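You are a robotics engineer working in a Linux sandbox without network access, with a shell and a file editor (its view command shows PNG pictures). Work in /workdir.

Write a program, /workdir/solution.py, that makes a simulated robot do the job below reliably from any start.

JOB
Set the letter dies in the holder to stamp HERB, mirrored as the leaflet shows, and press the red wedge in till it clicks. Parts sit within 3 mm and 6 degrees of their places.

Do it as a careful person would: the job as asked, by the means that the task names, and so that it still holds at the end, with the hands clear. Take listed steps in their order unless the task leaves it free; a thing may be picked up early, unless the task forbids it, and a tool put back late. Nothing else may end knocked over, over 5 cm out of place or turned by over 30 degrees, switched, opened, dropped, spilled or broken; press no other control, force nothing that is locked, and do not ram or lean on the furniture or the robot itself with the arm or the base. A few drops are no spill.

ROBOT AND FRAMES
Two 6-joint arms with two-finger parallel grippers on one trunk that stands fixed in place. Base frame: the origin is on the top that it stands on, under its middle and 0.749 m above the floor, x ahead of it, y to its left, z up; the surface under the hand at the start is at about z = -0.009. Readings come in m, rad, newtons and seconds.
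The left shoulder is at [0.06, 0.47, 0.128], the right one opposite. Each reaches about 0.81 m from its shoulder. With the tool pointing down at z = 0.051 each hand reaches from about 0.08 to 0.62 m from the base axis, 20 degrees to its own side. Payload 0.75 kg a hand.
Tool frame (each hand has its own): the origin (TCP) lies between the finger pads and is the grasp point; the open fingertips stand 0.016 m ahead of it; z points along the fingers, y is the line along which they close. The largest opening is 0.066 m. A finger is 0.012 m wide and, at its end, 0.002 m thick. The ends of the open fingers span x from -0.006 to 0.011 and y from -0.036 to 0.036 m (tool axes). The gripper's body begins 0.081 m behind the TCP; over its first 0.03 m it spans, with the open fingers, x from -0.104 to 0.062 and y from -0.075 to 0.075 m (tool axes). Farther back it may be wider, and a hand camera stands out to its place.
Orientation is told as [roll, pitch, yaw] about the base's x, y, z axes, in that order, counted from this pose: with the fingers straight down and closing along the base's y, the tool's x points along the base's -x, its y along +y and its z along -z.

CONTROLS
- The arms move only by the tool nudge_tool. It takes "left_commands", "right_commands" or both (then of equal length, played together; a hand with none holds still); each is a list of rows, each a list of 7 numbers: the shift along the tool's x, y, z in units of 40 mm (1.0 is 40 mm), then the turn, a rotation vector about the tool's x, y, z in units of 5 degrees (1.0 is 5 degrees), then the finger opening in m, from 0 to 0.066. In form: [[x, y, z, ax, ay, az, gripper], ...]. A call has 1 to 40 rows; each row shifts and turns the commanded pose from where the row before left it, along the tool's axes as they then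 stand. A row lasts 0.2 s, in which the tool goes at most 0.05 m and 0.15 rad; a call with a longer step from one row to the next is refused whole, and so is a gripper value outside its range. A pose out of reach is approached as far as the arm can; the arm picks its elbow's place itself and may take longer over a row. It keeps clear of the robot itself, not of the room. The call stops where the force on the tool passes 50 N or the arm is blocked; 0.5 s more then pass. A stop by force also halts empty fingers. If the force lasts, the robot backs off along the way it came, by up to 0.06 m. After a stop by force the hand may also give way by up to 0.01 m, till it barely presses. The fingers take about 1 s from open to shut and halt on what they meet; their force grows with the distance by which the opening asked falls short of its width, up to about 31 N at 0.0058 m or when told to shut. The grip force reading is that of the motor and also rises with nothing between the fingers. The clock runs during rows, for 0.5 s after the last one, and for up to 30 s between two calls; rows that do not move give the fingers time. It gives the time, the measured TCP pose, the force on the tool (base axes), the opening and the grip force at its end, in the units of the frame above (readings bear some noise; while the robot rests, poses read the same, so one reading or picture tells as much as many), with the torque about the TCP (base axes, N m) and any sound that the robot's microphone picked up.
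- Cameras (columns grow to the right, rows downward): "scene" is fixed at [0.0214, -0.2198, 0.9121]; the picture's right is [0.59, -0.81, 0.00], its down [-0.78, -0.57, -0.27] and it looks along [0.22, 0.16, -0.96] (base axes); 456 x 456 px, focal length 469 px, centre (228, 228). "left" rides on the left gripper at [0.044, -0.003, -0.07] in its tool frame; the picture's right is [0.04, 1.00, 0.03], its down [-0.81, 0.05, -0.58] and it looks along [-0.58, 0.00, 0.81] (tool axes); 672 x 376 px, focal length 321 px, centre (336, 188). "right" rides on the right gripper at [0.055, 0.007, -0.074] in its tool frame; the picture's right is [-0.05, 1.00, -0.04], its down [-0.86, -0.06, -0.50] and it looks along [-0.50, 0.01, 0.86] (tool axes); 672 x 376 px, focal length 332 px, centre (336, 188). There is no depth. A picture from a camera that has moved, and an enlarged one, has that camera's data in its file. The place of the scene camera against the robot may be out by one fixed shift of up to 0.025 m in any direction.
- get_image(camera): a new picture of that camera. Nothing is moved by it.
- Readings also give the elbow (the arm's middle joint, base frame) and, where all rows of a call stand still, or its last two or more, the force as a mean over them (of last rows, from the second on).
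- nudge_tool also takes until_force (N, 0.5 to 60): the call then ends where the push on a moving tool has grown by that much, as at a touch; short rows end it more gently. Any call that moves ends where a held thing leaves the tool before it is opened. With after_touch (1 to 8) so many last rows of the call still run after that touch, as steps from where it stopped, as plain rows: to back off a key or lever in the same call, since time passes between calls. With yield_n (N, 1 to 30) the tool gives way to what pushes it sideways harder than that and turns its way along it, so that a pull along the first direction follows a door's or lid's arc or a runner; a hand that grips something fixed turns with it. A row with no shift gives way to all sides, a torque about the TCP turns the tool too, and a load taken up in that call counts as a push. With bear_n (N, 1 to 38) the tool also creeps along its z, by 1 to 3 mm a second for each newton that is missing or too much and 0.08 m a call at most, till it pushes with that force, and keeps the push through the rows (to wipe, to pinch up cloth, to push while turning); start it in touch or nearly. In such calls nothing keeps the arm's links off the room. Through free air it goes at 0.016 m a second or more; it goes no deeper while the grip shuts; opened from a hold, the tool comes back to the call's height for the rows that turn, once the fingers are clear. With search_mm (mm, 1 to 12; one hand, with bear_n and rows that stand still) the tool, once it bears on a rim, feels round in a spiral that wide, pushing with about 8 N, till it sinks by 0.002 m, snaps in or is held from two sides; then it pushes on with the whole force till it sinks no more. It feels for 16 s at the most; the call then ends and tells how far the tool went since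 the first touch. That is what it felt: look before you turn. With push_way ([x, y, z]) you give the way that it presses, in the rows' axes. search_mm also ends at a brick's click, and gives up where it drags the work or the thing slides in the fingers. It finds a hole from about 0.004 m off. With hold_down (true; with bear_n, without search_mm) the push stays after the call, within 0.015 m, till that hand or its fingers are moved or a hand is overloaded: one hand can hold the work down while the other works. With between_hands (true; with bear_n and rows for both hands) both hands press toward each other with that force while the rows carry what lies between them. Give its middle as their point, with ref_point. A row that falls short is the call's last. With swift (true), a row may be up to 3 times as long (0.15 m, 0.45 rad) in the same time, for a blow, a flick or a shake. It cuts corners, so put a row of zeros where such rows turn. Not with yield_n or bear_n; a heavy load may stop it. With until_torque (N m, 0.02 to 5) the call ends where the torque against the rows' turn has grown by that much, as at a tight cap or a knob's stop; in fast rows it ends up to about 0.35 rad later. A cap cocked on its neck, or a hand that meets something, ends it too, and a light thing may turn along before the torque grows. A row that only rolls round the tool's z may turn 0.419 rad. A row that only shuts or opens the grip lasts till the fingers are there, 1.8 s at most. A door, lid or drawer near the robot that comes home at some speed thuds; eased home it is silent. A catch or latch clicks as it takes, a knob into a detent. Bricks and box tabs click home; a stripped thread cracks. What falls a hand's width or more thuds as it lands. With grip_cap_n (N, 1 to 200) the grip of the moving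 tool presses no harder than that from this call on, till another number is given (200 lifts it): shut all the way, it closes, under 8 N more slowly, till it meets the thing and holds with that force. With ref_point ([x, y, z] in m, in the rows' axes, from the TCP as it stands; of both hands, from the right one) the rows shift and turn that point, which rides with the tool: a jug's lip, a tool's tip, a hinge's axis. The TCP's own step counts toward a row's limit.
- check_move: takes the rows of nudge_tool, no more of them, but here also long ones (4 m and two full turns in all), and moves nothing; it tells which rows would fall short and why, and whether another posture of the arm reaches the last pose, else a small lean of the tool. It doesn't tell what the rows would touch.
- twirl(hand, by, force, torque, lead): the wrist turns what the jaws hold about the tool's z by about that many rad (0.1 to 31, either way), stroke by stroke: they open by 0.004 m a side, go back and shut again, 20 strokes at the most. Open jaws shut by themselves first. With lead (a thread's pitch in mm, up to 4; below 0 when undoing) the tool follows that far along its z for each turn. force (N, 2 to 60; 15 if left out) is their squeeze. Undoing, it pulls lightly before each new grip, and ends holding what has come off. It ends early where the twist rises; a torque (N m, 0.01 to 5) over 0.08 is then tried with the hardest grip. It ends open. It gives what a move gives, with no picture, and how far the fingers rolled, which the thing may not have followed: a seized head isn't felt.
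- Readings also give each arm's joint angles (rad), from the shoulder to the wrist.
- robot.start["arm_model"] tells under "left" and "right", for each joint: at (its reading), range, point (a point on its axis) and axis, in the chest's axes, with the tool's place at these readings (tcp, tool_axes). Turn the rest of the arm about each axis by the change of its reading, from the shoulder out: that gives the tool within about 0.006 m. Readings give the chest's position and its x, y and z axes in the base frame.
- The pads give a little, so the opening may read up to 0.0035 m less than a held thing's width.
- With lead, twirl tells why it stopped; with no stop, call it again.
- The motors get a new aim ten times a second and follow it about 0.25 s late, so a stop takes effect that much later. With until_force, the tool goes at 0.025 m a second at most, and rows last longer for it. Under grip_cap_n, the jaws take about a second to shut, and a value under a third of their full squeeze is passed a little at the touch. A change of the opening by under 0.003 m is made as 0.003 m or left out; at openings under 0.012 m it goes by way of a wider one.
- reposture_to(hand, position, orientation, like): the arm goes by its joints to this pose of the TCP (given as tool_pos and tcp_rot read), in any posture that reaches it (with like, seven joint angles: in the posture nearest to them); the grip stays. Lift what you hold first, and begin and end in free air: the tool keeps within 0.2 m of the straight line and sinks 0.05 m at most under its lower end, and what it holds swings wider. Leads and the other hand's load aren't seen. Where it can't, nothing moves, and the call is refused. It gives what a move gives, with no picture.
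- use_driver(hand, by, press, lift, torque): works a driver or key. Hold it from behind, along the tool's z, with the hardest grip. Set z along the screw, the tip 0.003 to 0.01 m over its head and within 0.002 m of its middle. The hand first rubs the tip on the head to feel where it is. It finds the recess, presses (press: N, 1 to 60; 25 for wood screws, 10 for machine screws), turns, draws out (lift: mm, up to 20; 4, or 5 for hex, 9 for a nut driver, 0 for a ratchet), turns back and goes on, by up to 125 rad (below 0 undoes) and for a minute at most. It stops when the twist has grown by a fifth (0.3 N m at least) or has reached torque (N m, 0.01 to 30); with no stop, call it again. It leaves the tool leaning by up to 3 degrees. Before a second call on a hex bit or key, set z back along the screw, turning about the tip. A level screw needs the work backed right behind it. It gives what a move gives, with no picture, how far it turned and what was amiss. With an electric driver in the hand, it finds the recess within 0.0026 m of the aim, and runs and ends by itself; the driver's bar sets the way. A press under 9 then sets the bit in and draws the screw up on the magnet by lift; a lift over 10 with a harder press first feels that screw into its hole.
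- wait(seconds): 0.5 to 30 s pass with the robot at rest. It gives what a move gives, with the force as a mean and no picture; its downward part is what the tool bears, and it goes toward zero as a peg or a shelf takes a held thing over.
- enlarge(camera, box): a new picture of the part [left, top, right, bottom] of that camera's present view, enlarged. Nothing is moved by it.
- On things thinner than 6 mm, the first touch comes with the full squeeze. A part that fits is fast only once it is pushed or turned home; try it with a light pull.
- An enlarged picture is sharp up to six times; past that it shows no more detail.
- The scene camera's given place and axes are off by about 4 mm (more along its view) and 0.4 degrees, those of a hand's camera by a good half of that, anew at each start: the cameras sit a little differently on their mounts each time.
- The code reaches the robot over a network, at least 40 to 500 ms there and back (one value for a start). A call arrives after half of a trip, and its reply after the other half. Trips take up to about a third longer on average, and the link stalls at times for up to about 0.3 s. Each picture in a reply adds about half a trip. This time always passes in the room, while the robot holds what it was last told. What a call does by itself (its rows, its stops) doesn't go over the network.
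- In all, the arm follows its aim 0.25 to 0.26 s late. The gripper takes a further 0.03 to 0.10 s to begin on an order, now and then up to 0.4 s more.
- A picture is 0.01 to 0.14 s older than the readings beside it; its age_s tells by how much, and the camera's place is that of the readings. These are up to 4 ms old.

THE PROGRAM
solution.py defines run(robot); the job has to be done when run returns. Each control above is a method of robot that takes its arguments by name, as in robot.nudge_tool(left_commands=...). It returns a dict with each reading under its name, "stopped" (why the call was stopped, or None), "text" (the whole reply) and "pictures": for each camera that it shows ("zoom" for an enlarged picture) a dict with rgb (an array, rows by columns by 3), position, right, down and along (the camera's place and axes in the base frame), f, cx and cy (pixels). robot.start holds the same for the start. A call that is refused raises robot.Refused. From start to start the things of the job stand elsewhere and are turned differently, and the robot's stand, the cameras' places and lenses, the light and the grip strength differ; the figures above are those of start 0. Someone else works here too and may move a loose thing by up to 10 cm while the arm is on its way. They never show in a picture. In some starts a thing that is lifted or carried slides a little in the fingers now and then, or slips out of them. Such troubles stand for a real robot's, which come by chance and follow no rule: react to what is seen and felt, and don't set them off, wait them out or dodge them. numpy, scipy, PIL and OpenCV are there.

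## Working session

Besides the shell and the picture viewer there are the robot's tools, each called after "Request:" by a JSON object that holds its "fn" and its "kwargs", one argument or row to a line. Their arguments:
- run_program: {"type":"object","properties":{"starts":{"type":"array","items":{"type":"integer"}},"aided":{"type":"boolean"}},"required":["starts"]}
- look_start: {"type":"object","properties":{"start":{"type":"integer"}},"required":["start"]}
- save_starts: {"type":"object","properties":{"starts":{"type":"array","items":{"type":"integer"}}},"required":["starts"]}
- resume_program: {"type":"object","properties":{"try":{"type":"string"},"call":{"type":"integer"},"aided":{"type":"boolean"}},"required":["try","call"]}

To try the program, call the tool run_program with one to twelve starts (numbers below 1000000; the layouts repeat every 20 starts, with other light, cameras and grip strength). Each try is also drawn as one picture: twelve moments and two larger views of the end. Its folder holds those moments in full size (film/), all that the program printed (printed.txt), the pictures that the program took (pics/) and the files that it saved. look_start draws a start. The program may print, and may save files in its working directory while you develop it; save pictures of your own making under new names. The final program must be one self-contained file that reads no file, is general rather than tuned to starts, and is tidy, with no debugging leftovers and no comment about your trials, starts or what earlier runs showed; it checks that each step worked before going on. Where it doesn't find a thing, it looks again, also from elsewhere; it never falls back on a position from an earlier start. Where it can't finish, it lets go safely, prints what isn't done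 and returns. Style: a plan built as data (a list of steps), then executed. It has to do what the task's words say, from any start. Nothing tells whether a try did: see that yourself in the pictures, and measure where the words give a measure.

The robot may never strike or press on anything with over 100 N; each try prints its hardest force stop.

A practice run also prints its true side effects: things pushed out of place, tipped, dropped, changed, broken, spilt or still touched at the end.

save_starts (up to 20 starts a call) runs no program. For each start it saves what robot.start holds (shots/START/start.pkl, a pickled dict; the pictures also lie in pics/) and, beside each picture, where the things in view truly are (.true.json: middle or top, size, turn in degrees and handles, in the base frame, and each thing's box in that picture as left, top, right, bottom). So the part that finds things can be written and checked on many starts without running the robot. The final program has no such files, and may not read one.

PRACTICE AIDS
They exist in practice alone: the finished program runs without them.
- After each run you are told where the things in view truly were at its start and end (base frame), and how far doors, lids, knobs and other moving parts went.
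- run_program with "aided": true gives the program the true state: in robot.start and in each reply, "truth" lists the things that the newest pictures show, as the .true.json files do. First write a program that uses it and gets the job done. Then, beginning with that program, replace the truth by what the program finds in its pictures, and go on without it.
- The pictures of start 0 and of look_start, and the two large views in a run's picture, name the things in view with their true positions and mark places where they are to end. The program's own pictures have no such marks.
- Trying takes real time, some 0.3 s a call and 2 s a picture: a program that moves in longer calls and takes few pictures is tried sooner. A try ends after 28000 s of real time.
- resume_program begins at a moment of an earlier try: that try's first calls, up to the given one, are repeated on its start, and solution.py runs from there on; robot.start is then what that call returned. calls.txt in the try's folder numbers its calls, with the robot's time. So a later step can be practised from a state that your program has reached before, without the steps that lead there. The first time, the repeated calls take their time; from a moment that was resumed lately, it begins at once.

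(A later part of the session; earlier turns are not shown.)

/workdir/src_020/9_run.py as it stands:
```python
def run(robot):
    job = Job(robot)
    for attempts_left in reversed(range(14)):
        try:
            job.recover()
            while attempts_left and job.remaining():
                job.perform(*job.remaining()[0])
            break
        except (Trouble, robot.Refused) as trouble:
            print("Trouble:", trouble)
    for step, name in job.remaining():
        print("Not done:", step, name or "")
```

```bash
cd /workdir && cat src/7_body.py src/8_job.py src/9_run.py
```

```text
# ---------------------------------------------------------------- moving and looking

Vantage = namedtuple("Vantage", "cost arm pose")


class Body:
    """Moves the hands by their true poses, and keeps the world up to date by looking."""

    SIGHTS = {RED: [("holder", Z), ("wedge", X), ("wedge", Y), ("wedge", Z)],
              LETTER: [(name, Z) for name in LETTERS]}  # by a patch's kind: name, way that is up
    OUTLOOKS = [(260, 150), (330, 20), (160, 40), (220, 300)]  # ahead, and to the arm's side

    def __init__(self, robot):
        self.robot = robot
        self.sounds = set()
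        self.arms = {side: Arm(robot, side, self.sounds) for side in ("right", "left")}
        self.world = World(self.arms)
        self.space = Space(self.world)
        self.planner = Planner(self.world, self.space)
        self.parked = set()
        self.unsure = set()  # parts that may lie as one of their look-alikes
        for side in self.arms:
            self.world.calibrate_mount(side, robot.start["pictures"][side])

    def route(self, arm, goal, height, bend):
        """Joint angles along a level way from over the hand to over the goal."""
        def at(tip, R):
            lean = np.cross(Z, arm.shoulder - tip)
            for angle in np.arange(0, 40, 2) * DEG:
                T = frame(tip, rot(angle * lean / norm(lean)) @ R) @ frame(-TIP)
                if arm.ik(T)[2] > arm.LOWEST[2]:
                    break
            return arm.ik(T)

        ends = (self.world.pose(arm.side), goal)
        a, b = (np.maximum(apply(T, TIP), (-1e3, -1e3, height)) for T in ends)
        first, last = at(a, ends[0][:3, :3]), at(b, ends[1][:3, :3])
        first[5] = np.unwrap([arm.joints[5], first[5]])[1]
        aside = bend * ((240, -120 * arm.sign, 0) - (a + b) * (0.5, 0.5, 0))
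        path = []
        for t in np.linspace(0, 1, int(max(norm(b - a) / 28, abs(last - first).max() / 0.2)) + 3):
            between = first + t * (last - first)
            tip = a + t * (b - a) + math.sin(math.pi * t) * aside
            path.append([*at(tip, arm.fk(between)[:3, :3])[:5], between[5]])

    def travel(self, arm, goal):
        """Go up, across and down to a pose in free air."""
        if self.world.joints_for(arm, goal)[2] < arm.LOWEST[2] - 0.1:
            raise Trouble(f"the {arm.side} arm doesn't reach")
        routes = []
        for height, bend in itertools.product((85, 150), (0, 0.5, 1)):
            path = self.route(arm, goal, self.world.table() + height, bend)
            gaps = self.space.clearance(np.array([arm.fk(q) for q in path]), arm.opening,
                                        self.world.children(arm.side))
            routes.append((gaps.min(), path - self.world.offsets(arm.side)))
            if gaps.min() > min(20, gaps[0] - 2, gaps[-1] - 2):
                break
        self.parked.discard(arm)
        path = max(routes, key=lambda route: route[0])[1]
        arm.glide([arm.joints, *path, self.world.joints_for(arm, goal)])

    def go(self, arm, goal):
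        """Travel, with the other arm out of the way."""
        self.park(*(other for other in self.arms.values() if other is not arm))
        self.travel(arm, goal)

    def park(self, *arms):
        for arm in arms:
            if arm not in self.parked:
                self.travel(arm, frame((280, -470 * arm.sign, 220), DOWN))
                self.parked.add(arm)

    def move(self, arm, goal, point=TIP, leeway=(0.004, 0.002, 0.008), free=True):
        """A short and slow move that is most exact at a point of the tool. Gives its miss."""
        arm.creep(arm.spare(self.world.joints_for(arm, goal), point, leeway), free)
        return apply(self.world.pose(arm.side), point) - apply(goal, point)

    def settle(self, arm, goal, tolerance, point=TIP):
        """Move until the point is within the tolerance sideways, and near its height."""
        learnt = arm.drift.copy(), arm.slack.copy()
        miss = self.move(arm, goal, point)
        for tries in range(8):
            if norm(miss[:2]) < tolerance and abs(miss[2]) < 1 + tolerance:
                break
            last, miss = miss, self.move(arm, goal, point, (0.007, 0.0025, 0.014))
            if tries and norm(miss) > 3 + tolerance and norm(miss - last) < 2.5:
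                arm.drift, arm.slack = learnt
                self.world.forget("holder")  # the hand may have pushed it
                raise Trouble(f"the {arm.side} hand is held up")

    def picture(self, camera):
        return self.world.view(camera, self.robot.get_image(camera=camera)["pictures"][camera])

    def close_up(self, view, point, radius):
        """An enlarged picture of what a view shows around a point."""
        eye = inv(self.world.camera(view))
        share = np.clip(radius * view.f / apply(eye, point)[2] / view.size[1], 1 / 12, 0.5)
        middle = np.clip(view.project(eye, point), share * view.size, (1 - share) * view.size)
        box = np.rint([*(middle - share * view.size), *(middle + share * view.size)]).tolist()
        reply = self.robot.enlarge(camera=view.camera, box=box)
        return self.world.view(view.camera, reply["pictures"]["zoom"])

    def vantages(self, arms, point, distance, headings, elevations):
        """Where a hand's camera can look at a point from (angles in degrees), the best first."""
        found = []
        for arm in arms:
            tilt = math.acos(arm.mount[2, 2]) - 8 * DEG
            back = frame(-arm.mount[:3, 3] - distance * rot(-tilt * Y) @ Z)
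            turns = [rot(heading * DEG * Z) @ rot((tilt + (up - 90) * DEG) * Y)
                     for heading in headings for up in elevations]
            poses = np.array([frame(point, R @ DOWN) @ back for R in turns])
            costs = self.planner.strain(arm, poses) + 3 * self.space.over_clutter(poses)
            costs[self.space.clearance(poses, 66) < 25] = math.inf
            found += [Vantage(cost, arm, T) for cost, T in zip(costs, poses) if cost < math.inf]
        return sorted(found, key=lambda vantage: vantage.cost)

    def view_from(self, vantage):
        if not self.world.children(vantage.arm.side):
            vantage.arm.opening = 66
        self.go(vantage.arm, vantage.pose)
        return self.picture(vantage.arm.side)

    def unplaced(self):
        """The holder and what sits in it, while the holder is missing."""
        return [key for key, thing in self.world.things.items()
                if {key, thing.parent} & self.world.missing]

    def gap(self, spot):
        return self.space.distance(spot[None], self.unplaced())[0]

    def interpret(self, zoom, spot, usual, fallen):
        """The quality and the thing for a patch: a usual sight, or one of the fallen parts."""
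        def on_table(options):
            if self.gap(spot) > 0:
                quality, thing = self.world.identify(zoom, spot, options)
                if self.gap(apply(thing.base, spot[2] * Z)) > 0:
                    return quality, thing
            return 0, None

        results = [on_table(usual)]
        if fallen and results[0][0] < FAINT:
            results.append(on_table(itertools.product(fallen, AXES)))
        if fallen and results[0][0] < SURE and self.gap(spot) < 30:
            quality, thing = self.world.identify(zoom, spot, itertools.product(fallen, SLANTS), 12)
            results.append((quality - 0.04, thing))
        return max(results, key=lambda result: result[0])

    def scan(self, view, fallen=()):
        """Identify the patches that no known thing accounts for. Fallen parts may lie any way."""
        world, found, camera = self.world, [], self.world.camera(view)
        for key in set(world.things) - {"holder", *self.unplaced()}:
            view.cover(world.in_camera(view, key), SHAPES[key].samples[:, :3])
        centre = world.ground(view, view.centre, 0)
        for kind, pixel in view.blobs(view.f / norm(centre - camera[:3, 3])):
            spot = world.ground(view, pixel, 20 if kind == LETTER else 14)
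            gap = self.space.distance(spot[None], world.things if fallen else self.unplaced())
            wanted = world.missing & {name for name, _ in self.SIGHTS[kind]}
            if wanted and gap > 6 and 0 < spot[0] < 600 and abs(spot[1]) < 480:
                zoom = self.close_up(view, spot, 110 if "holder" in wanted else 60)
                around = spot + 15 * np.array(AXES)
                if zoom.shows(zoom.project(inv(camera), around)).all():
                    reading = self.interpret(zoom, spot, self.SIGHTS[kind], wanted & set(fallen))
                    found.append((*reading, zoom))
        for quality, thing, zoom in sorted(found, key=lambda result: -result[0]):
            if quality > SURE and thing.name in world.missing:
                lift = thing.base[2, 3]
                pixel = view.project(inv(camera), apply(thing.base, (world.table() + 14) * Z))
                spot = world.ground(view, pixel, 14 + lift)
                if lift or self.gap(spot) > 0:
                    base = frame((*spot[:2], lift), thing.base[:3, :3])
                    world.discover(zoom, thing._replace(base=base))
                    if lift or thing.name == "wedge" or thing.rest[2, 2] < 0.9:
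                        self.unsure.add(thing.name)

    def overviews(self, first):
        """Views of the whole table: the scene camera's, and the hands' from above."""
        outlooks = [(None, None)] + [(arm, (x, -y * arm.sign, 0))
                                     for x, y in self.OUTLOOKS for arm in self.arms.values()]
        for arm, point in outlooks[first:] + outlooks[:first]:
            if arm is None:
                self.park(*self.arms.values())
                yield self.picture("scene")
            else:
                vantages = self.vantages([arm], point, 340, range(0, 360, 30), (60, 70, 80))
                yield from map(self.view_from, vantages[:1])

    def find(self, names):
        """Look for things until all are found, from the second round on also for fallen ones.
        The search for a thing that is lost again and again begins somewhere else each time."""
        world = self.world
        first = max([0] + [world.losses[name] - 1 for name in world.missing & set(names)])
        for fallen in (set(world.index), set(PARTS)):
            for view in self.overviews(first) if world.missing & set(names) else ():
                self.follow(view, set(world.children("table")) - world.missing)
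                self.scan(view, world.missing & set(PARTS) & fallen)
                if not world.missing & set(names):
                    return
        if world.missing & set(names):
            raise Trouble("not found: " + ", ".join(sorted(world.missing & set(names))))

    def examine(self, name):
        """Tell how a part lies from its look-alikes, by looking at it from several sides."""
        world, thing = self.world, self.world.things[name]
        rivals = [thing._replace(rest=thing.rest @ turn) for turn in look_alikes(name)]
        scores, leeway = np.zeros(len(rivals)), spread(2, 0.3, 0, 2)
        side = min(world.pose(name)[:3, :2].T, key=lambda axis: abs(axis[2]))
        heading, aslant = math.atan2(side[1], side[0]) / DEG, 20 if name == "wedge" else 45
        vantages = []
        for turn in heading + np.array([-aslant, aslant, 180 - aslant, 180 + aslant]):
            vantages += self.vantages(self.arms.values(), world.middle(name), 170,
                                      (turn - 15, turn, turn + 15), (30, 40))[:1]
        for vantage in sorted(vantages, key=lambda vantage: vantage.cost):
            view = self.view_from(vantage)
            self.follow(view, set(world.children("table")) - {name})
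            zoom = self.close_up(view, world.middle(name), 32)
            fits = [world.trial(zoom, rival, leeway) for rival in rivals]
            scores += [(fit.quality - GOOD) * fit.samples for fit in fits]
            world.things[name] = rivals[scores.argmax()]
            world.loosen(name, leeway)
            world.observe(zoom, name)
            if scores.max() > max(np.sort(scores)[-2], 0) + 22:
                return self.unsure.discard(name)
        if scores.max() < 0:
            self.lose(name)

    def follow(self, view, keys):
        """Refine the poses of those things that the view shows, the holder first."""
        for key in sorted(keys, key=lambda key: key != "holder"):
            self.world.observe(view, key)

    def require(self, view, key, least=GOOD):
        """Measure a thing that isn't held; it has to be close to where it was."""
        before = self.world.middle(key)
        fit = self.world.track(view, key, spread(5, 0.5, 0.2, 5), least)
        if fit.quality <= least or norm((self.world.middle(key) - before)[:2]) > 12:
            self.lose(key)

    def lose(self, key):
        self.world.forget(key)
        raise Trouble(f"{key} is not where it should be")


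# ---------------------------------------------------------------- the job

class Job(Body):
    """The steps of the plan."""

    def __init__(self, robot):
        super().__init__(robot)
        self.done = set()

    def remaining(self):
        """The steps of the plan that aren't done, or have come undone."""
        seated = [None, *self.world.children("holder")]
        self.done = {(step, name) for step, name in self.done if name in seated}
        return [step for step in PLAN if step not in self.done]

    def perform(self, step, name):
        getattr(self, step)(*filter(None, [name]))
        self.done.add((step, name))

    def recover(self):
        """Set down what is still held, and draw the hands back."""
        world = self.world
        for arm in self.arms.values():
            for name in world.children(arm.side):
                arm.grip(arm.opening)
                if arm.width < arm.opening + 2.5:
                    world.forget(name)
            if arm.opening < 66 and not world.children(arm.side):
                self.let_go(arm)
        self.park(*self.arms.values())
        for arm in self.arms.values():
            for name in world.children(arm.side):
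                self.scan(self.picture("scene"))
                self.set_down(arm, *self.planner.choose_station(name, self.grasp(arm, name))[1:])
                self.park(arm)

    def survey(self):
        """Find the things, then learn each arm's errors by looking at them from two sides."""
        world, scene = self.world, self.picture("scene")
        self.space.chart(scene)
        self.find(["holder"] + PARTS)
        for arm in self.arms.values():
            for headings, distance in ((range(0, 180, 30), 240), (range(180, 360, 30), 190)):
                for vantage in self.vantages([arm], world.middle("holder"), distance, headings,
                                             range(40, 81, 10))[:1]:
                    self.follow(self.view_from(vantage), ["holder", *world.things])
        self.space.chart(scene)
        self.space.explain_clutter(scene)

    def insert(self, name):
        """Bring a part to its seat, by way of the table where it needs another grasp."""
        for _ in range(6):
            self.find(["holder", name])
            if name in self.unsure:
                self.examine(name)
            if self.is_seated(name, 4, 8 * DEG):
                return self.note_seated(name)
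            arm = self.pick(name)
            pose, lying = self.planner.choose_target(name, self.grasp(arm, name))
            if lying is None:
                return self.set_in(arm, name, pose)
            self.set_down(arm, pose, lying)
        raise Trouble(f"{name} doesn't get to the holder")

    def is_seated(self, name, distance, angle):
        offsets = [untwist(inv(self.planner.seat(name) @ turn) @ self.world.pose(name))
                   for turn in symmetries(name)]
        return any(norm(offset[:3]) < distance and norm(offset[3:]) < angle for offset in offsets)

    def note_seated(self, name):
        thing = Thing(name, "holder", frame(SEATS[name] * self.world.scale() * X), frame(FLOOR * Z))
        self.world.put(name, thing, spread(1, 1.5 if name == "wedge" else 0.1, 0.2, 1.5))

    def pick(self, name):
        """Take a part up and measure how it sits in the fingers. Gives the arm that has it."""
        world = self.world
        arm, grip, span = self.planner.choose_grasp(name)
        self.planner.failed.append(world.pose(name) @ grip)
        arm.opening = span + JAW_ROOM
        self.go(arm, world.pose(name) @ grip @ frame(-45 * Z))
        zoom = self.close_up(self.picture(arm.side), world.middle(name), 40)
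        self.require(zoom, name, SURE if world.losses[name] < 2 else GOOD)
        self.settle(arm, world.pose(name) @ grip @ frame(-18 * Z), 2)
        self.require(self.picture(arm.side), name)
        self.settle(arm, world.pose(name) @ grip, 1)
        arm.grip(span - 7)
        if abs(arm.width - span + 1.5) > 3:
            world.forget(name)
            raise Trouble(f"the fingers missed {name}")
        self.planner.failed.clear()
        world.attach(name, arm.side)
        self.move(arm, raised(world.pose(arm.side), 25))
        view = self.picture(arm.side)
        world.observe(view, name)
        self.check_hold(view, name)
        return arm

    def grasp(self, arm, name):
        return Grasp(arm, inv(self.world.pose(name)) @ self.world.pose(arm.side), arm.width)

    def check_hold(self, view, name):
        if not self.world.watch(view, name):
            raise Trouble(f"{name} is not in the fingers as it should be")

    def let_go(self, arm):
        arm.bear(arm.joints, 0)
        arm.grip(min(arm.width + JAW_ROOM, 66))

    def set_down(self, arm, pose, lying):
        world, name = self.world, lying.name
        self.go(arm, raised(pose, 35) @ self.grasp(arm, name).pose)
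        view = self.picture(arm.side)
        self.follow(view, world.children("table"))
        world.watch(view, name)
        self.settle(arm, raised(pose, 6) @ self.grasp(arm, name).pose, 2)
        self.move(arm, raised(pose, -0.5) @ self.grasp(arm, name).pose, free=False)
        self.let_go(arm)
        world.put(name, lying, spread(2, 0.1, 0.2, 3))
        self.move(arm, world.pose(arm.side) @ frame(-35 * Z))

    def look_at_holder(self, arm):
        """Measure the holder, the parts in it and the part in the hand."""
        view = self.picture(arm.side)
        self.require(view, "holder")
        for name in self.world.children(arm.side):
            self.check_hold(view, name)
        for name in self.world.children("holder"):
            fit = self.world.track(view, name, spread(1.5, 0, 0, 1))
            if name in LETTERS and fit.samples > 60 and fit.quality < FAINT / 2:
                self.lose(name)
        return view

    def set_in(self, arm, name, seat):
        """Dip one edge of the tilted part into the slot, lean it on the wall, slide it down."""
        world, scale = self.world, self.world.scale()
        turn = inv(self.planner.seat(name)) @ seat
        half, roll = SHAPES[name].size * scale / 2, 3 / SHAPES[name].size[1]
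        end, side = np.multiply((POCKET_END, POCKET_HALF) if name == "wedge"
                                else (SLOT_END, SLOT_HALF), scale)

        def aim(x, off_wall, depth, tilt=roll):
            place = frame((x, wall * (side - off_wall), RIM * scale - depth), rot(-wall * tilt * X))
            pose = world.pose("holder") @ place @ frame(-wall * half[1] * Y) @ turn
            return pose @ self.grasp(arm, name).pose

        def feel(*stop):
            """Move in touch with the holder. Gives the depth that the low edge reaches."""
            low_edge = apply(inv(turn @ self.grasp(arm, name).pose), wall * half[1] * Y)
            self.move(arm, aim(*stop), low_edge, (0.012, 0.0008, 0.04), free=False)
            return RIM * scale - apply(self.in_holder(arm.side), low_edge)[2]

        def enter():
            entry = min(self.row_end(name) + half[0] + 3, end - half[0] - 1.5)
            self.settle(arm, aim(entry + 2, 2.5, -3), 1.5)
            feel(entry, 2.5, -3)
            depth = feel(entry, 2.5, 4.5)
            if depth < 1.5:
                feel(entry - 2, 3, depth)
                depth = feel(entry - 2, 3, 6)
            for push, lift in ((2, 0), (4, 0.7), (7, 0.7)):
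                feel(entry - push / 3, -push, depth - lift)
                depth = feel(entry - push / 3, -push, 10)
                if depth > 5.5:
                    return True
            return False

        home, strains = SEATS[name] * scale, {}
        for wall in (1, -1):
            strains[wall] = self.planner.strain(arm, aim(home, 3, -26)[None])[0]
        wall = min(strains, key=strains.get)
        self.go(arm, aim(home + 5, 3, -28))
        self.sounds.clear()
        for _ in range(4):
            self.look_at_holder(arm)
            self.settle(arm, aim(home + 4, 3, -22), 2)
            self.settle(arm, aim(home + 4, 3, -4), 2)
            self.look_at_holder(arm)
            if enter():
                break
            self.move(arm, raised(world.pose(arm.side), 25))
        else:
            raise Trouble(f"{name} doesn't enter the holder")
        feel(self.in_holder(name)[0, 3], 0, 11, 0)
        packed = self.packed_end(name) + half[0]
        for x in {"H": [home], "wedge": []}.get(name, [packed - 1.5, packed - 4]):
            feel(x, 0.4, 11, 0)
            if self.in_holder(name)[0, 3] < packed + 1:
                break
        proud = self.in_holder(name)[2, 3] - FLOOR * scale
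        if proud > 4:
            self.move(arm, raised(world.pose(arm.side), -proud), free=False)
        self.look_at_holder(arm)
        if self.in_holder(name)[2, 3] > RIM * scale - 5:
            raise Trouble(f"{name} doesn't go down into the holder")
        self.let_go(arm)
        self.note_seated(name)
        self.move(arm, world.pose(arm.side) @ frame(-40 * Z))
        self.require(self.look_at_holder(arm), name, FAINT if name == "wedge" else GOOD)

    def in_holder(self, key):
        return inv(self.world.pose("holder")) @ self.world.pose(key)

    def packed_end(self, name):
        """Where, along the holder, the parts before this one end when they are packed tight."""
        widths = [SHAPES[other].size[0] for other in PARTS[:PARTS.index(name)]]
        return (SLOT_START + sum(widths)) * self.world.scale()

    def row_end(self, name):
        """Where the parts before this one end as they stand."""
        sides = [self.in_holder(other)[0, 3] + SHAPES[other].size[0] * self.world.scale() / 2
                 for other in PARTS[:PARTS.index(name)]]
        return max([self.packed_end(name), *sides])

    def press(self, name):
        """Push the wedge home with the shut fingers."""
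        world = self.world
        self.find(["holder"])

        def aim(yaw, height):
            top = apply(self.in_holder(name), 2 * SHAPES[name].middle * world.scale()) + X
            return world.pose("holder") @ frame(top + height * Z, rot(yaw * Z) @ DOWN) @ frame(-TIP)

        arm, yaw = min(itertools.product(self.arms.values(), np.arange(4) * math.pi / 2),
                       key=lambda way: self.planner.strain(way[0], aim(way[1], 20)[None])[0])
        arm.opening = 66
        self.go(arm, aim(yaw, 25))
        self.require(self.look_at_holder(arm), name, FAINT)
        arm.grip(4)
        self.settle(arm, aim(yaw, 3), 1)
        self.move(arm, aim(yaw, -2), leeway=(0.012, 0, 0.04), free=False)
        touch = arm.joints
        for force in (6, 12, 18, 24, 30, 35, 40, 44):
            arm.bear(touch, force)
            if self.clicked() or norm(arm.reply[f"{arm.side}_ft_force"]) > 44:
                break
        arm.bear(touch, 0)
        self.move(arm, raised(world.pose(arm.side), 30))
        arm.grip(66)
        if not self.clicked():
            raise Trouble("the wedge didn't click")
        self.note_seated(name)

    def clicked(self):
        return any("snap" in sound or "click" in sound for sound in self.sounds)

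    def inspect(self):
        """Look at the finished stamp, tell what is amiss, and draw the hands back."""
        self.find(["holder"])
        vantages = self.vantages(self.arms.values(), self.world.middle("holder"), 190,
                                 range(0, 360, 30), (60, 70))
        if not vantages:
            raise Trouble("there is no way to look at the holder")
        view = self.view_from(vantages[0])
        self.require(view, "holder")
        for name in PARTS:
            fit = self.world.track(view, name, spread(1.5, 1.5, 0, 1), FAINT)
            if fit.quality < FAINT or not self.is_seated(name, 3, 6 * DEG):
                print(f"Not done: {name} is not seen in its place in the locked holder")
        self.park(*self.arms.values())


def run(robot):
    """Work through the plan. The last two attempts only let go and clear the hands."""
    job = Job(robot)
    for attempts_left in range(16, 0, -1):
        try:
            job.recover()
            while attempts_left > 2 and job.remaining():
                job.perform(*job.remaining()[0])
            break
        except (Trouble, robot.Refused, np.linalg.LinAlgError) as trouble:
            print("Trouble:", trouble)
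    for step, name in job.remaining():
        print("Not done:", step, name or "")
```

```bash
cd /workdir && cat src/1_geometry.py src/2_view.py
```

```text
"""Set the dies B, R, E, H in the soap stamp's holder and lock them with the red wedge.

Lengths are in mm, angles in rad. Things are found by fitting their edges to the
pictures; one Kalman filter holds their poses together with the errors of the arms
and the cameras. Parts go into the holder tilted, one edge first, along a wall.
"""
import copy
import itertools
import math
from collections import Counter, namedtuple

import cv2
import numpy as np
from numpy.linalg import inv, norm
from scipy.ndimage import gaussian_filter1d
from scipy.spatial import ConvexHull, KDTree
from scipy.spatial.transform import Rotation

PLAN = [
    ("survey", None),
    ("insert", "B"),
    ("insert", "R"),
    ("insert", "E"),
    ("insert", "H"),
    ("insert", "wedge"),
    ("press", "wedge"),
    ("inspect", None),
]


class Trouble(Exception):
    """A step did not work out."""


# ---------------------------------------------------------------- geometry

DEG = math.pi / 180
X, Y, Z = np.eye(3)
AXES = [Z, X, -X, Y, -Y, -Z]
SLANTS = AXES + [math.cos(a) * np.array([math.cos(2.4 * i), math.sin(2.4 * i), math.tan(a)])
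                 for i, a in enumerate(np.arcsin(np.arange(-24.5, 25) / 25))]  # spread all round
DOWN = np.diag([-1.0, 1.0, -1.0])


def rot(vector):
    return cv2.Rodrigues(np.array(vector, float))[0]


def rotvec(R):
    axis = np.array([R[2, 1] - R[1, 2], R[0, 2] - R[2, 0], R[1, 0] - R[0, 1]]) / 2
    sine, cosine = norm(axis), (np.trace(R[:3, :3]) - 1) / 2
    if sine < 1e-9:
        return axis if cosine > 0 else cv2.Rodrigues(R[:3, :3].copy())[0].ravel()
    return axis * math.atan2(sine, cosine) / sine


def frame(position=(0, 0, 0), R=np.eye(3)):
    T = np.eye(4)
    T[:3, :3], T[:3, 3] = R, position
    return T


def twist(six):
    return frame(six[:3], rot(six[3:]))


def untwist(T):
    return np.r_[T[:3, 3], rotvec(T)]


def apply(T, points):
    return np.asarray(points) @ T[:3, :3].T + T[:3, 3]


def apply_each(poses, points):
    return points @ poses[:, :3, :3].transpose(0, 2, 1) + poses[:, None, :3, 3]


def scaled(T, factor):
    return frame(T[:3, 3] * factor, T[:3, :3])


def raised(T, height):
    return frame(height * Z) @ T


def slope(function, size, step=1e-5):
    """Value and Jacobian of a function at the zero vector."""
    value = function(np.zeros(size))
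    return value, np.stack([(function(d) - value) / step for d in np.eye(size) * step], -1)


# ---------------------------------------------------------------- shapes
# Each shape has its origin in the middle of its foot, at the nominal size. The
# holder's x runs toward the red dot; a seated part has the holder's axes.

PLAIN, LETTER, RED = range(3)  # any edge; bright on its inner side; red on its inner side
RIM, FLOOR = 27.0, 15.0
SLOT_START, SLOT_END, SLOT_HALF = -43.2, 29.8, 14.5
POCKET_END, POCKET_HALF = 44.3, 10.35
SEATS = {"B": -34.1, "R": -16.0, "E": 1.5, "H": 19.6, "wedge": 37.05}
LETTERS = {  # the die's width, then the mirrored letter's outline and its holes
    "B": (17.15,
          [(7.2, 11.75), (1.2, 11.75), (-1.3, 11.4), (-3.4, 10.5), (-5.0, 8.3), (-5.6, 6.2),
           (-5.5, 4.2), (-4.9, 2.5), (-3.7, 0.9), (-5.6, -0.6), (-6.6, -2.0), (-7.1, -3.5),
           (-7.2, -5.7), (-6.8, -7.5), (-6.0, -9.0), (-4.9, -10.1), (-3.2, -11.2), (0, -11.75),
           (7.2, -11.75)],
          [(-2.7, -3.3), (-1.5, -2.5), (-0.4, -2.2), (3.1, -2.1), (3.1, -7.4), (-0.3, -7.4),
           (-2.0, -6.8), (-2.8, -6.0), (-3.1, -4.9)],
          [(3.1, 7.4), (3.1, 2.3), (0.9, 2.3), (-0.6, 3.1), (-1.4, 4.7), (-1.1, 6.4), (0.5, 7.4)]),
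    "R": (18.35,
          [(7.9, 11.75), (0.9, 11.65), (-1.1, 10.7), (-2.9, 8.9), (-3.7, 6.8), (-3.9, 4.0),
           (-3.3, 1.7), (-1.5, -0.7), (-3.2, -3.1), (-7.85, -11.75), (-3.2, -11.75), (0.9, -4.3),
           (2.2, -2.8), (4.1, -2.2), (4.1, -11.75), (7.9, -11.75)],
          [(1.2, 7.2), (2.7, 7.5), (4.0, 7.4), (4.0, 2.2), (2.0, 2.2), (0.6, 3.2), (0.2, 4.4),
           (0.3, 6.2)]),
    "E": (15.95,
          [(6.7, 11.75), (-6.3, 11.75), (-6.3, 7.35), (2.25, 7.35), (2.25, 2.3), (-6.1, 2.3),
           (-6.1, -2.1), (2.25, -2.1), (2.25, -7.3), (-6.7, -7.3), (-6.7, -11.75), (6.7, -11.75)]),
    "H": (19.55,
          [(8.5, 11.7), (4.45, 11.7), (4.45, 2.2), (-4.45, 2.2), (-4.45, 11.7), (-8.5, 11.7),
           (-8.5, -11.7), (-4.45, -11.7), (-4.45, -2.2), (4.45, -2.2), (4.45, -11.7),
           (8.5, -11.7)]),
    "A": (20.6,
          [(-1.2, 11.7), (-9.0, -11.7), (-5.3, -11.7), (-3.1, -5.3), (3.1, -5.3), (5.3, -11.7),
           (9.0, -11.7), (1.4, 11.7)],
          [(0.1, 3.9), (1.6, -0.9), (-1.4, -0.9)]),
    "S": (15.0,
          [(-0.7, 11.8), (-3.0, 11.3), (-5.5, 9.9), (-5.5, 4.6), (-2.6, 6.8), (-0.4, 7.4),
           (2.0, 6.7), (2.1, 4.9), (1.3, 3.9), (-2.8, 1.2), (-4.8, -0.8), (-6.0, -3.3),
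           (-6.2, -5.7), (-5.7, -8.1), (-4.5, -10.1), (-2.5, -11.5), (-0.2, -11.9), (3.2, -11.3),
           (6.1, -9.4), (6.0, -3.5), (3.8, -6.0), (1.2, -7.4), (-1.2, -7.4), (-2.3, -5.6),
           (-0.9, -3.2), (3.3, -0.3), (5.0, 1.5), (6.1, 3.7), (6.3, 5.6), (5.8, 8.0),
           (4.4, 10.1), (2.3, 11.3)]),
    "L": (14.1,
          [(5.7, 11.7), (2.0, 11.7), (2.0, -7.3), (-5.8, -7.3), (-5.8, -11.7), (5.7, -11.7)]),
}


def edge(a, b, spacing, kind=PLAIN):
    """Samples along an edge: rows of point (3), direction (3), inward way (3) and kind."""
    a, b = np.array(a, float), np.array(b, float)
    count = max(1, int(norm(b - a) / spacing))
    along = (b - a) / norm(b - a)
    points = a + np.outer(np.arange(1, count + 1) / (count + 1), b - a)
    return np.c_[points, np.tile(np.r_[along, np.cross(Z, along), kind], (count, 1))]


def outline(corners, z, spacing, kind=PLAIN):
    pairs = zip(corners, corners[1:] + corners[:1])
    return [edge((*a, z), (*b, z), spacing, kind) for a, b in pairs]


def rectangle(x, y):
    return [(-x, -y), (x, -y), (x, y), (-x, y)]


class Shape:
    """Edge samples, the boxes that hide what lies behind them, and the body's size."""

    def __init__(self, edges, boxes=(), size=(0, 0, 0)):
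        self.samples = np.vstack(edges)
        self.boxes = np.array(boxes, float)
        self.size = np.array(size, float)
        self.middle = Z * self.size[2] / 2

    def hides(self, eye, points, margin):
        hidden = np.zeros(len(points), bool)
        ray = eye - points + 1e-9
        for low, high in self.boxes:
            a, b = (low - margin - points) / ray, (high + margin - points) / ray
            hidden |= np.maximum(np.minimum(a, b).max(1), 0) < np.maximum(a, b).min(1)
        return hidden

    def seen_from(self, eye):
        points, kinds = self.samples[:, :3], self.samples[:, 9]
        grazing = (kinds != PLAIN) & (eye[2] - points[:, 2] < 0.2 * norm(eye - points, axis=1))
        return self.samples[~grazing & ~self.hides(eye, points, -0.3)]


class WedgeShape(Shape):
    """A red block whose foot tapers; its silhouette is an edge of the red kind."""

    def __init__(self):
        rings = [(rectangle(5.45, 9.65), 0.3), (rectangle(6.65, 9.8), 5.8),
                 (rectangle(6.65, 9.8), 24.1)]
        edges = outline(*rings[0], 1.2) + outline(*rings[2], 1.2)
        for (lower, z0), (upper, z1) in zip(rings, rings[1:]):
            edges += [edge((*a, z0), (*b, z1), 1.2) for a, b in zip(lower, upper)]
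        super().__init__(edges, [((-6.9, -10, 0), (6.9, 10, 24.4))], (13.8, 20, 24.4))
        self.samples[:, 6:9] = (self.middle - self.samples[:, :3]) / 10
        self.faces = ConvexHull([(*c, z) for ring, z in rings for c in ring]).equations
        self.on_face = abs(self.samples[:, :3] @ self.faces[:, :3].T + self.faces[:, 3]) < 1e-6

    def seen_from(self, eye):
        front = self.faces @ np.r_[eye, 1] > 0
        samples = self.samples.copy()
        samples[(self.on_face & ~front).any(1), 9] = RED
        return samples[(self.on_face & front).any(1)]


def die_shape(width, *contours):
    corners = rectangle(width / 2 - 0.15, 13.85)
    edges = outline(corners, 24.8, 2) + outline(corners, 0.1, 2)
    edges += [edge((*c, 0), (*c, 25), 2.5) for c in corners]
    for contour in contours:
        edges += outline(contour, 28.05, 1.1, LETTER)
    half = width / 2
    boxes = [((-half, -14, 0), (half, 14, 25)), ((1 - half, -12, 0), (half - 1, 12, 28))]
    return Shape(edges, boxes, (width, 28, 28))


def holder_shape():
    slot = [(-43.45, -14.75), (29.95, -14.75), (29.95, -10.5), (44.45, -10.5),
            (44.45, 10.5), (29.95, 10.5), (29.95, 14.75), (-43.45, 14.75)]
    dot = [(53 + 3.8 * math.cos(a), 3.8 * math.sin(a)) for a in np.arange(20) * math.pi / 10]
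    floor = outline(slot, 15.3, 3)
    edges = outline(rectangle(70, 35.5), 14.35, 3) + outline(rectangle(70, 35.5), 2.85, 6)
    edges += outline(rectangle(58.25, 28), RIM, 3) + outline(rectangle(58.25, 28), 14.35, 6)
    edges += outline(slot, RIM, 1.5) + [floor[0], floor[6], floor[7]] + outline(dot, RIM, 9, RED)
    boxes = [((-70, -35.6, 0), (70, 35.6, 14.4)), ((-58.2, -28, 0), (-43.4, 28, RIM)),
             ((44.4, -28, 0), (58.2, 28, RIM)), ((-58.2, -28, 0), (58.2, -14.7, RIM)),
             ((-58.2, 14.7, 0), (58.2, 28, RIM)), ((29.9, -28, 0), (58.2, -10.45, RIM)),
             ((29.9, 10.45, 0), (58.2, 28, RIM))]
    return Shape(edges, boxes, (140, 72, RIM))


SHAPES = {name: die_shape(*data) for name, data in LETTERS.items()}
SHAPES.update(wedge=WedgeShape(), holder=holder_shape())
TIP = np.array([2.5, 0, 15.6])  # midway between the fingers' ends, in the tool frame


def finger_corners(opening, side, back):
    """A finger's section, `back` behind its end: inner far, inner near, outer near, outer far."""
    far, near = -2.45 - 0.347 * back, 7.45 + 0.198 * back
    inner, outer = opening / 2 - 0.2 + 0.093 * back, opening / 2 + 1.3 + 0.449 * back
    return np.array([(x, side * y, TIP[2] - back)
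                     for x, y in ((far, inner), (near, inner), (near, outer), (far, outer))])


def fingers_shape(opening):
    edges = []
    for side in (1, -1):
        end, middle, upper = (finger_corners(opening, side, back) for back in (0, 25, 40))
        edges += [edge(end[0], upper[0], 1.5), edge(end[2], middle[2], 1.2),
                  edge(end[0], end[1], 0.7)]
    return Shape(edges)


def resting(name, up):
    """A thing's pose in a frame under its middle when its direction `up` points upward."""
    shape, axis = SHAPES[name], np.cross(up, Z) + 1e-12 * Y
    R = rot(axis / norm(axis) * math.acos(up[2]))
    return frame(Z * (shape.size @ abs(up)) / 2, R) @ frame(-shape.middle)


def symmetries(name):
    """The turns after which a part looks the same."""
    return [frame(R=rot(turn * math.pi * Z)) for turn in range(2 if name in ("H", "wedge") else 1)]


def look_alikes(name):
    """The turns about its middle that change a part's looks, but hardly its outline."""
    middle = SHAPES[name].middle
    turns = [rot(quarters * math.pi / 2 * X) @ rot(half * math.pi * Z)
             for quarters in range(0, 4, 2 if name == "wedge" else 1)
             for half in range(2 // len(symmetries(name)))]
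    return [frame(middle, R) @ frame(-middle) for R in turns]


# ---------------------------------------------------------------- pictures

Fit = namedtuple("Fit", "quality change information surprise samples")
NO_FIT = Fit(0.0, np.zeros(6), np.zeros((6, 6)), 0.0, 0)


def camera_pose(picture):
    u, _, vt = np.linalg.svd(np.array([picture[k] for k in ("right", "down", "along")]).T)
    return frame(np.array(picture["position"]) * 1000, u @ vt)


class View:
    """One picture, and the fitting of shapes to it. Poses are in the camera's frame."""

    def __init__(self, camera, picture):
        self.camera, self.read = camera, camera_pose(picture)
        self.f, self.centre = picture["f"], np.array([picture["cx"], picture["cy"]]) - 0.5
        self.rgb = np.asarray(picture["rgb"], np.float32)
        self.size = np.array(self.rgb.shape[1::-1])
        self.covered = np.zeros(self.rgb.shape[:2], np.uint8)
        r, g, b = cv2.split(self.rgb)
        self.redness = (r - g) / (r + g + 20)
        tones = cv2.split(22 * np.sqrt(self.rgb + 10))
        self.channels = [*tones, 0.3 * (r - 0.35 * b), 0.7 * (tones[0] - tones[1])]
        self.maps = {0: self.edge_maps()}

    def edge_maps(self):
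        """For each kind of edge, a complex picture of the edges' direction and clarity."""
        smooth = [cv2.GaussianBlur(c, (0, 0), 0.8) for c in self.channels]
        g = [(cv2.Sobel(c, -1, 1, 0) + 1j * cv2.Sobel(c, -1, 0, 1)) / 8 for c in smooth]
        doubled = self.blur(sum(c * c for c in g[:3]), 0.8)
        energy = self.blur(sum(abs(c) ** 2 for c in g[:3]), 0.8).real
        signed = [c / np.sqrt(abs(c) ** 2 + 12) for c in g[3:]]
        return np.array([doubled / (energy + 12), *signed], np.complex64)

    @staticmethod
    def blur(image, sigma):
        parts = cv2.GaussianBlur(np.dstack([image.real, image.imag]), (0, 0), sigma)
        return parts[..., 0] + 1j * parts[..., 1]

    def project(self, T, points):
        p = apply(T, points)
        return p[..., :2] / np.maximum(p[..., 2:], 1) * self.f + self.centre

    def ray(self, pixel):
        return np.r_[(pixel - self.centre) / self.f, 1]

    def shows(self, pixels, held=False):
        inside = ((pixels > 3) & (pixels < self.size - 4)).all(-1)
        u, v = np.moveaxis(np.clip(pixels, 0, self.size - 1).astype(int), -1, 0)
        return inside & ((self.covered[v, u] == 0) | held)

    def cover(self, T, points):
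        hull = cv2.convexHull(np.int32(np.clip(self.project(T, points), -2e4, 2e4)))
        cv2.fillConvexPoly(self.covered, hull, 1)
        cv2.polylines(self.covered, [hull], True, 1, 9)

    def trace(self, T, samples):
        """The samples' pixels and their unit normals, toward the inner side."""
        points = samples[:, :3]
        pixels = self.project(T, points)
        along = self.project(T, points + 0.1 * samples[:, 3:6]) - pixels
        inward = self.project(T, points + 0.1 * samples[:, 6:9]) - pixels
        normals = along[:, ::-1] * (1, -1) / (norm(along, axis=1)[:, None] + 1e-12)
        return pixels, normals * np.where((normals * inward).sum(1) < 0, -1, 1)[:, None]

    def score(self, T, samples, reach=0, stride=1):
        """How well the samples lie on edges at the best shift within reach, and that shift."""
        level = stride if reach else 0
        if level not in self.maps:
            self.maps[level] = np.array([self.blur(m, 0.6 * stride) for m in self.maps[0]])
            self.maps[level][:, self.covered > 0] = 0
            self.maps[level][:, [0, -1]] = self.maps[level][:, :, [0, -1]] = 0
        pixels, normals = self.trace(T, samples)
        kinds = samples[:, 9].astype(int)
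        wanted = np.complex64(normals[:, 0] - 1j * normals[:, 1])
        wanted[kinds == PLAIN] **= 2
        shifts = stride * np.arange(-math.ceil(reach / stride), math.ceil(reach / stride) + 1)
        u, v = (np.clip(np.rint(pixels[:, [k]]).astype(int) + shifts, 0, self.size[k] - 1)
                for k in (0, 1))
        rows = (kinds[:, None] * self.size[1] + v) * self.size[0]
        found = self.maps[level].take(rows[:, None, :] + u[:, :, None])
        scores = np.einsum("n,nuv->uv", wanted, found).real / len(samples)
        return scores.max(), shifts[list(np.unravel_index(scores.argmax(), scores.shape))]

    def search(self, T, samples, prior):
        """The change of pose, within what the prior allows, that puts the shape on its edges."""
        root = np.linalg.cholesky(prior)
        pixels, J = slope(lambda d: self.project(T @ twist(root @ d), samples[:, :3]), 6)
        drift = J.mean(0)
        reach = np.clip(3.2 * norm(drift, 2), 4, 150)
        stride = int(np.clip(min(reach / 10, np.ptp(pixels, axis=0).max() / 20), 1, 5))
        to_shift = np.linalg.pinv(drift)
        in_place = np.eye(6) - to_shift @ drift
        _, sizes, ways = np.linalg.svd(J.reshape(-1, 6) @ in_place, full_matrices=False)
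        counts = np.minimum(1.8 * sizes / math.sqrt(len(samples)) / max(stride, 2), 6).astype(int)
        grids = [np.linspace(-2.6, 2.6, 2 * n + 1) * n / (n + 0.3) for n in counts]
        few = samples[::len(samples) // 200 + 1]
        results = []
        for steps in itertools.product(*grids):
            if norm(steps) < 3.2:
                change = in_place @ ways.T @ steps
                score, shift = self.score(T @ twist(root @ change), few, reach, stride)
                change = change + to_shift @ shift
                results.append((score * (1 - 0.005 * change @ change), root @ change))
        return max(results, key=lambda r: r[0])[1], stride

    def nearest_edges(self, pixels, normals, kinds, width):
        """The way along each normal to the edge nearby, and how far to trust it."""
        steps = np.arange(-3 * width - 3, 3 * width + 3.1, 0.5)
        aside = np.array([-1.2, 0, 1.2])[:, None, None] * (normals[:, ::-1] * (1, -1))
        grid = (pixels + aside)[:, :, None] + steps[:, None] * normals[:, None]
        grid = np.float32(grid).reshape(-1, len(steps), 2)
        cuts = [cv2.remap(c, grid, None, cv2.INTER_LINEAR, borderMode=cv2.BORDER_REPLICATE)
                for c in self.channels]
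        cuts = np.reshape(cuts, (5, 3, len(pixels), -1)).mean(1)
        rise = 2 * gaussian_filter1d(cuts, 1.2, order=1, mode="nearest")
        energy = np.array([(rise[:3] ** 2).mean(0), *np.maximum(rise[3:], 0) ** 2])
        energy = gaussian_filter1d(energy[kinds, np.arange(len(kinds))], 1.2)
        window = np.exp(-0.5 * (steps / width) ** 2)
        total = energy @ window + 1e-9
        offsets = energy @ (window * steps) / total
        spread = energy @ (window * steps ** 2) / total - offsets ** 2
        return offsets, total / (total + 6 * window.sum()) / (spread + 0.3)

    def fit(self, T, visible, prior):
        """Fit a shape expected at T. `visible` gives the samples in view at a pose."""
        samples = visible(T)
        if len(samples) < 20:
            return NO_FIT
        change, stride = self.search(T, samples, prior)
        stiffness = inv(prior)
        for width in [w for w in (5, 4, 3, 2) if w <= stride + 1] + [1.5, 1.2, 1.2]:
            samples = visible(T @ twist(change))
            if len(samples) < 20:
                return NO_FIT
            kinds = samples[:, 9].astype(int)
            _, J = slope(lambda d: self.project(T @ twist(change + d), samples[:, :3]), 6)
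            for _ in range(3):
                pixels, normals = self.trace(T @ twist(change), samples)
                offsets, weights = self.nearest_edges(pixels, normals, kinds, width)
                weights *= np.where(kinds == PLAIN, 0.6, 1) / (1 + (2 * offsets / width) ** 2)
                across = np.einsum("nk,nkj->nj", normals, J)
                information = across.T @ (across * weights[:, None])
                pull = 1.4 * across.T @ (weights * offsets) - stiffness @ change
                change = change + np.linalg.solve(information + stiffness, pull)
        T = T @ twist(change)
        quality, marked = self.score(T, samples)[0], kinds != PLAIN
        if marked.sum() >= 25:
            misses = offsets[marked] / max(1, 0.35 * self.f / T[2, 3])
            quality = (quality + self.score(T, samples[marked])[0]) / 2
            quality -= np.minimum(misses ** 2, 1).mean()
        return Fit(quality, change, information, change @ stiffness @ change, len(samples))

    def blobs(self, density):
        """Pixels of red and of brass patches; density is the picture's pixels per mm."""
        r, g, b = cv2.split(cv2.GaussianBlur(self.rgb, (0, 0), 0.8))
        ground = cv2.medianBlur(np.uint8(self.rgb), 2 * min(int(45 * density), 100) + 1)
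        r0, g0, _ = cv2.split(np.float32(ground))
        redness = (r - g) / (r + g + 20)
        red = (redness > 0.2) & (g - b < 0.45 * (r - g))
        brass = (redness > np.minimum((r0 - g0) / (r0 + g0 + 20) + 0.07, 0.03)) & (redness > -0.05)
        brass &= (g - b > 0.1 * (g + b + 20)) & ((r > 1.3 * r0) | (g < 0.7 * g0)) & ~red
        join = np.ones((2 * int(2.5 * density) + 1,) * 2, np.uint8)
        found = []
        for kind, mask, least in ((RED, red, 15), (LETTER, brass, 100)):
            mask = cv2.morphologyEx(np.uint8(mask & (self.covered == 0)), cv2.MORPH_CLOSE, join)
            _, labels, stats, _ = cv2.connectedComponentsWithStats(mask)
            for label, area in enumerate(stats[:, 4] / density ** 2):
                if label and least < area < 5000:
                    pixels = np.argwhere(labels == label)[:, ::-1]
                    longest = np.linalg.eigh(np.cov(pixels.T))[1][:, 1]
                    parts = np.array_split(pixels[np.argsort(pixels @ longest)], area // 1250 + 1)
                    found += [(kind, part.mean(0)) for part in parts]
        return found
```

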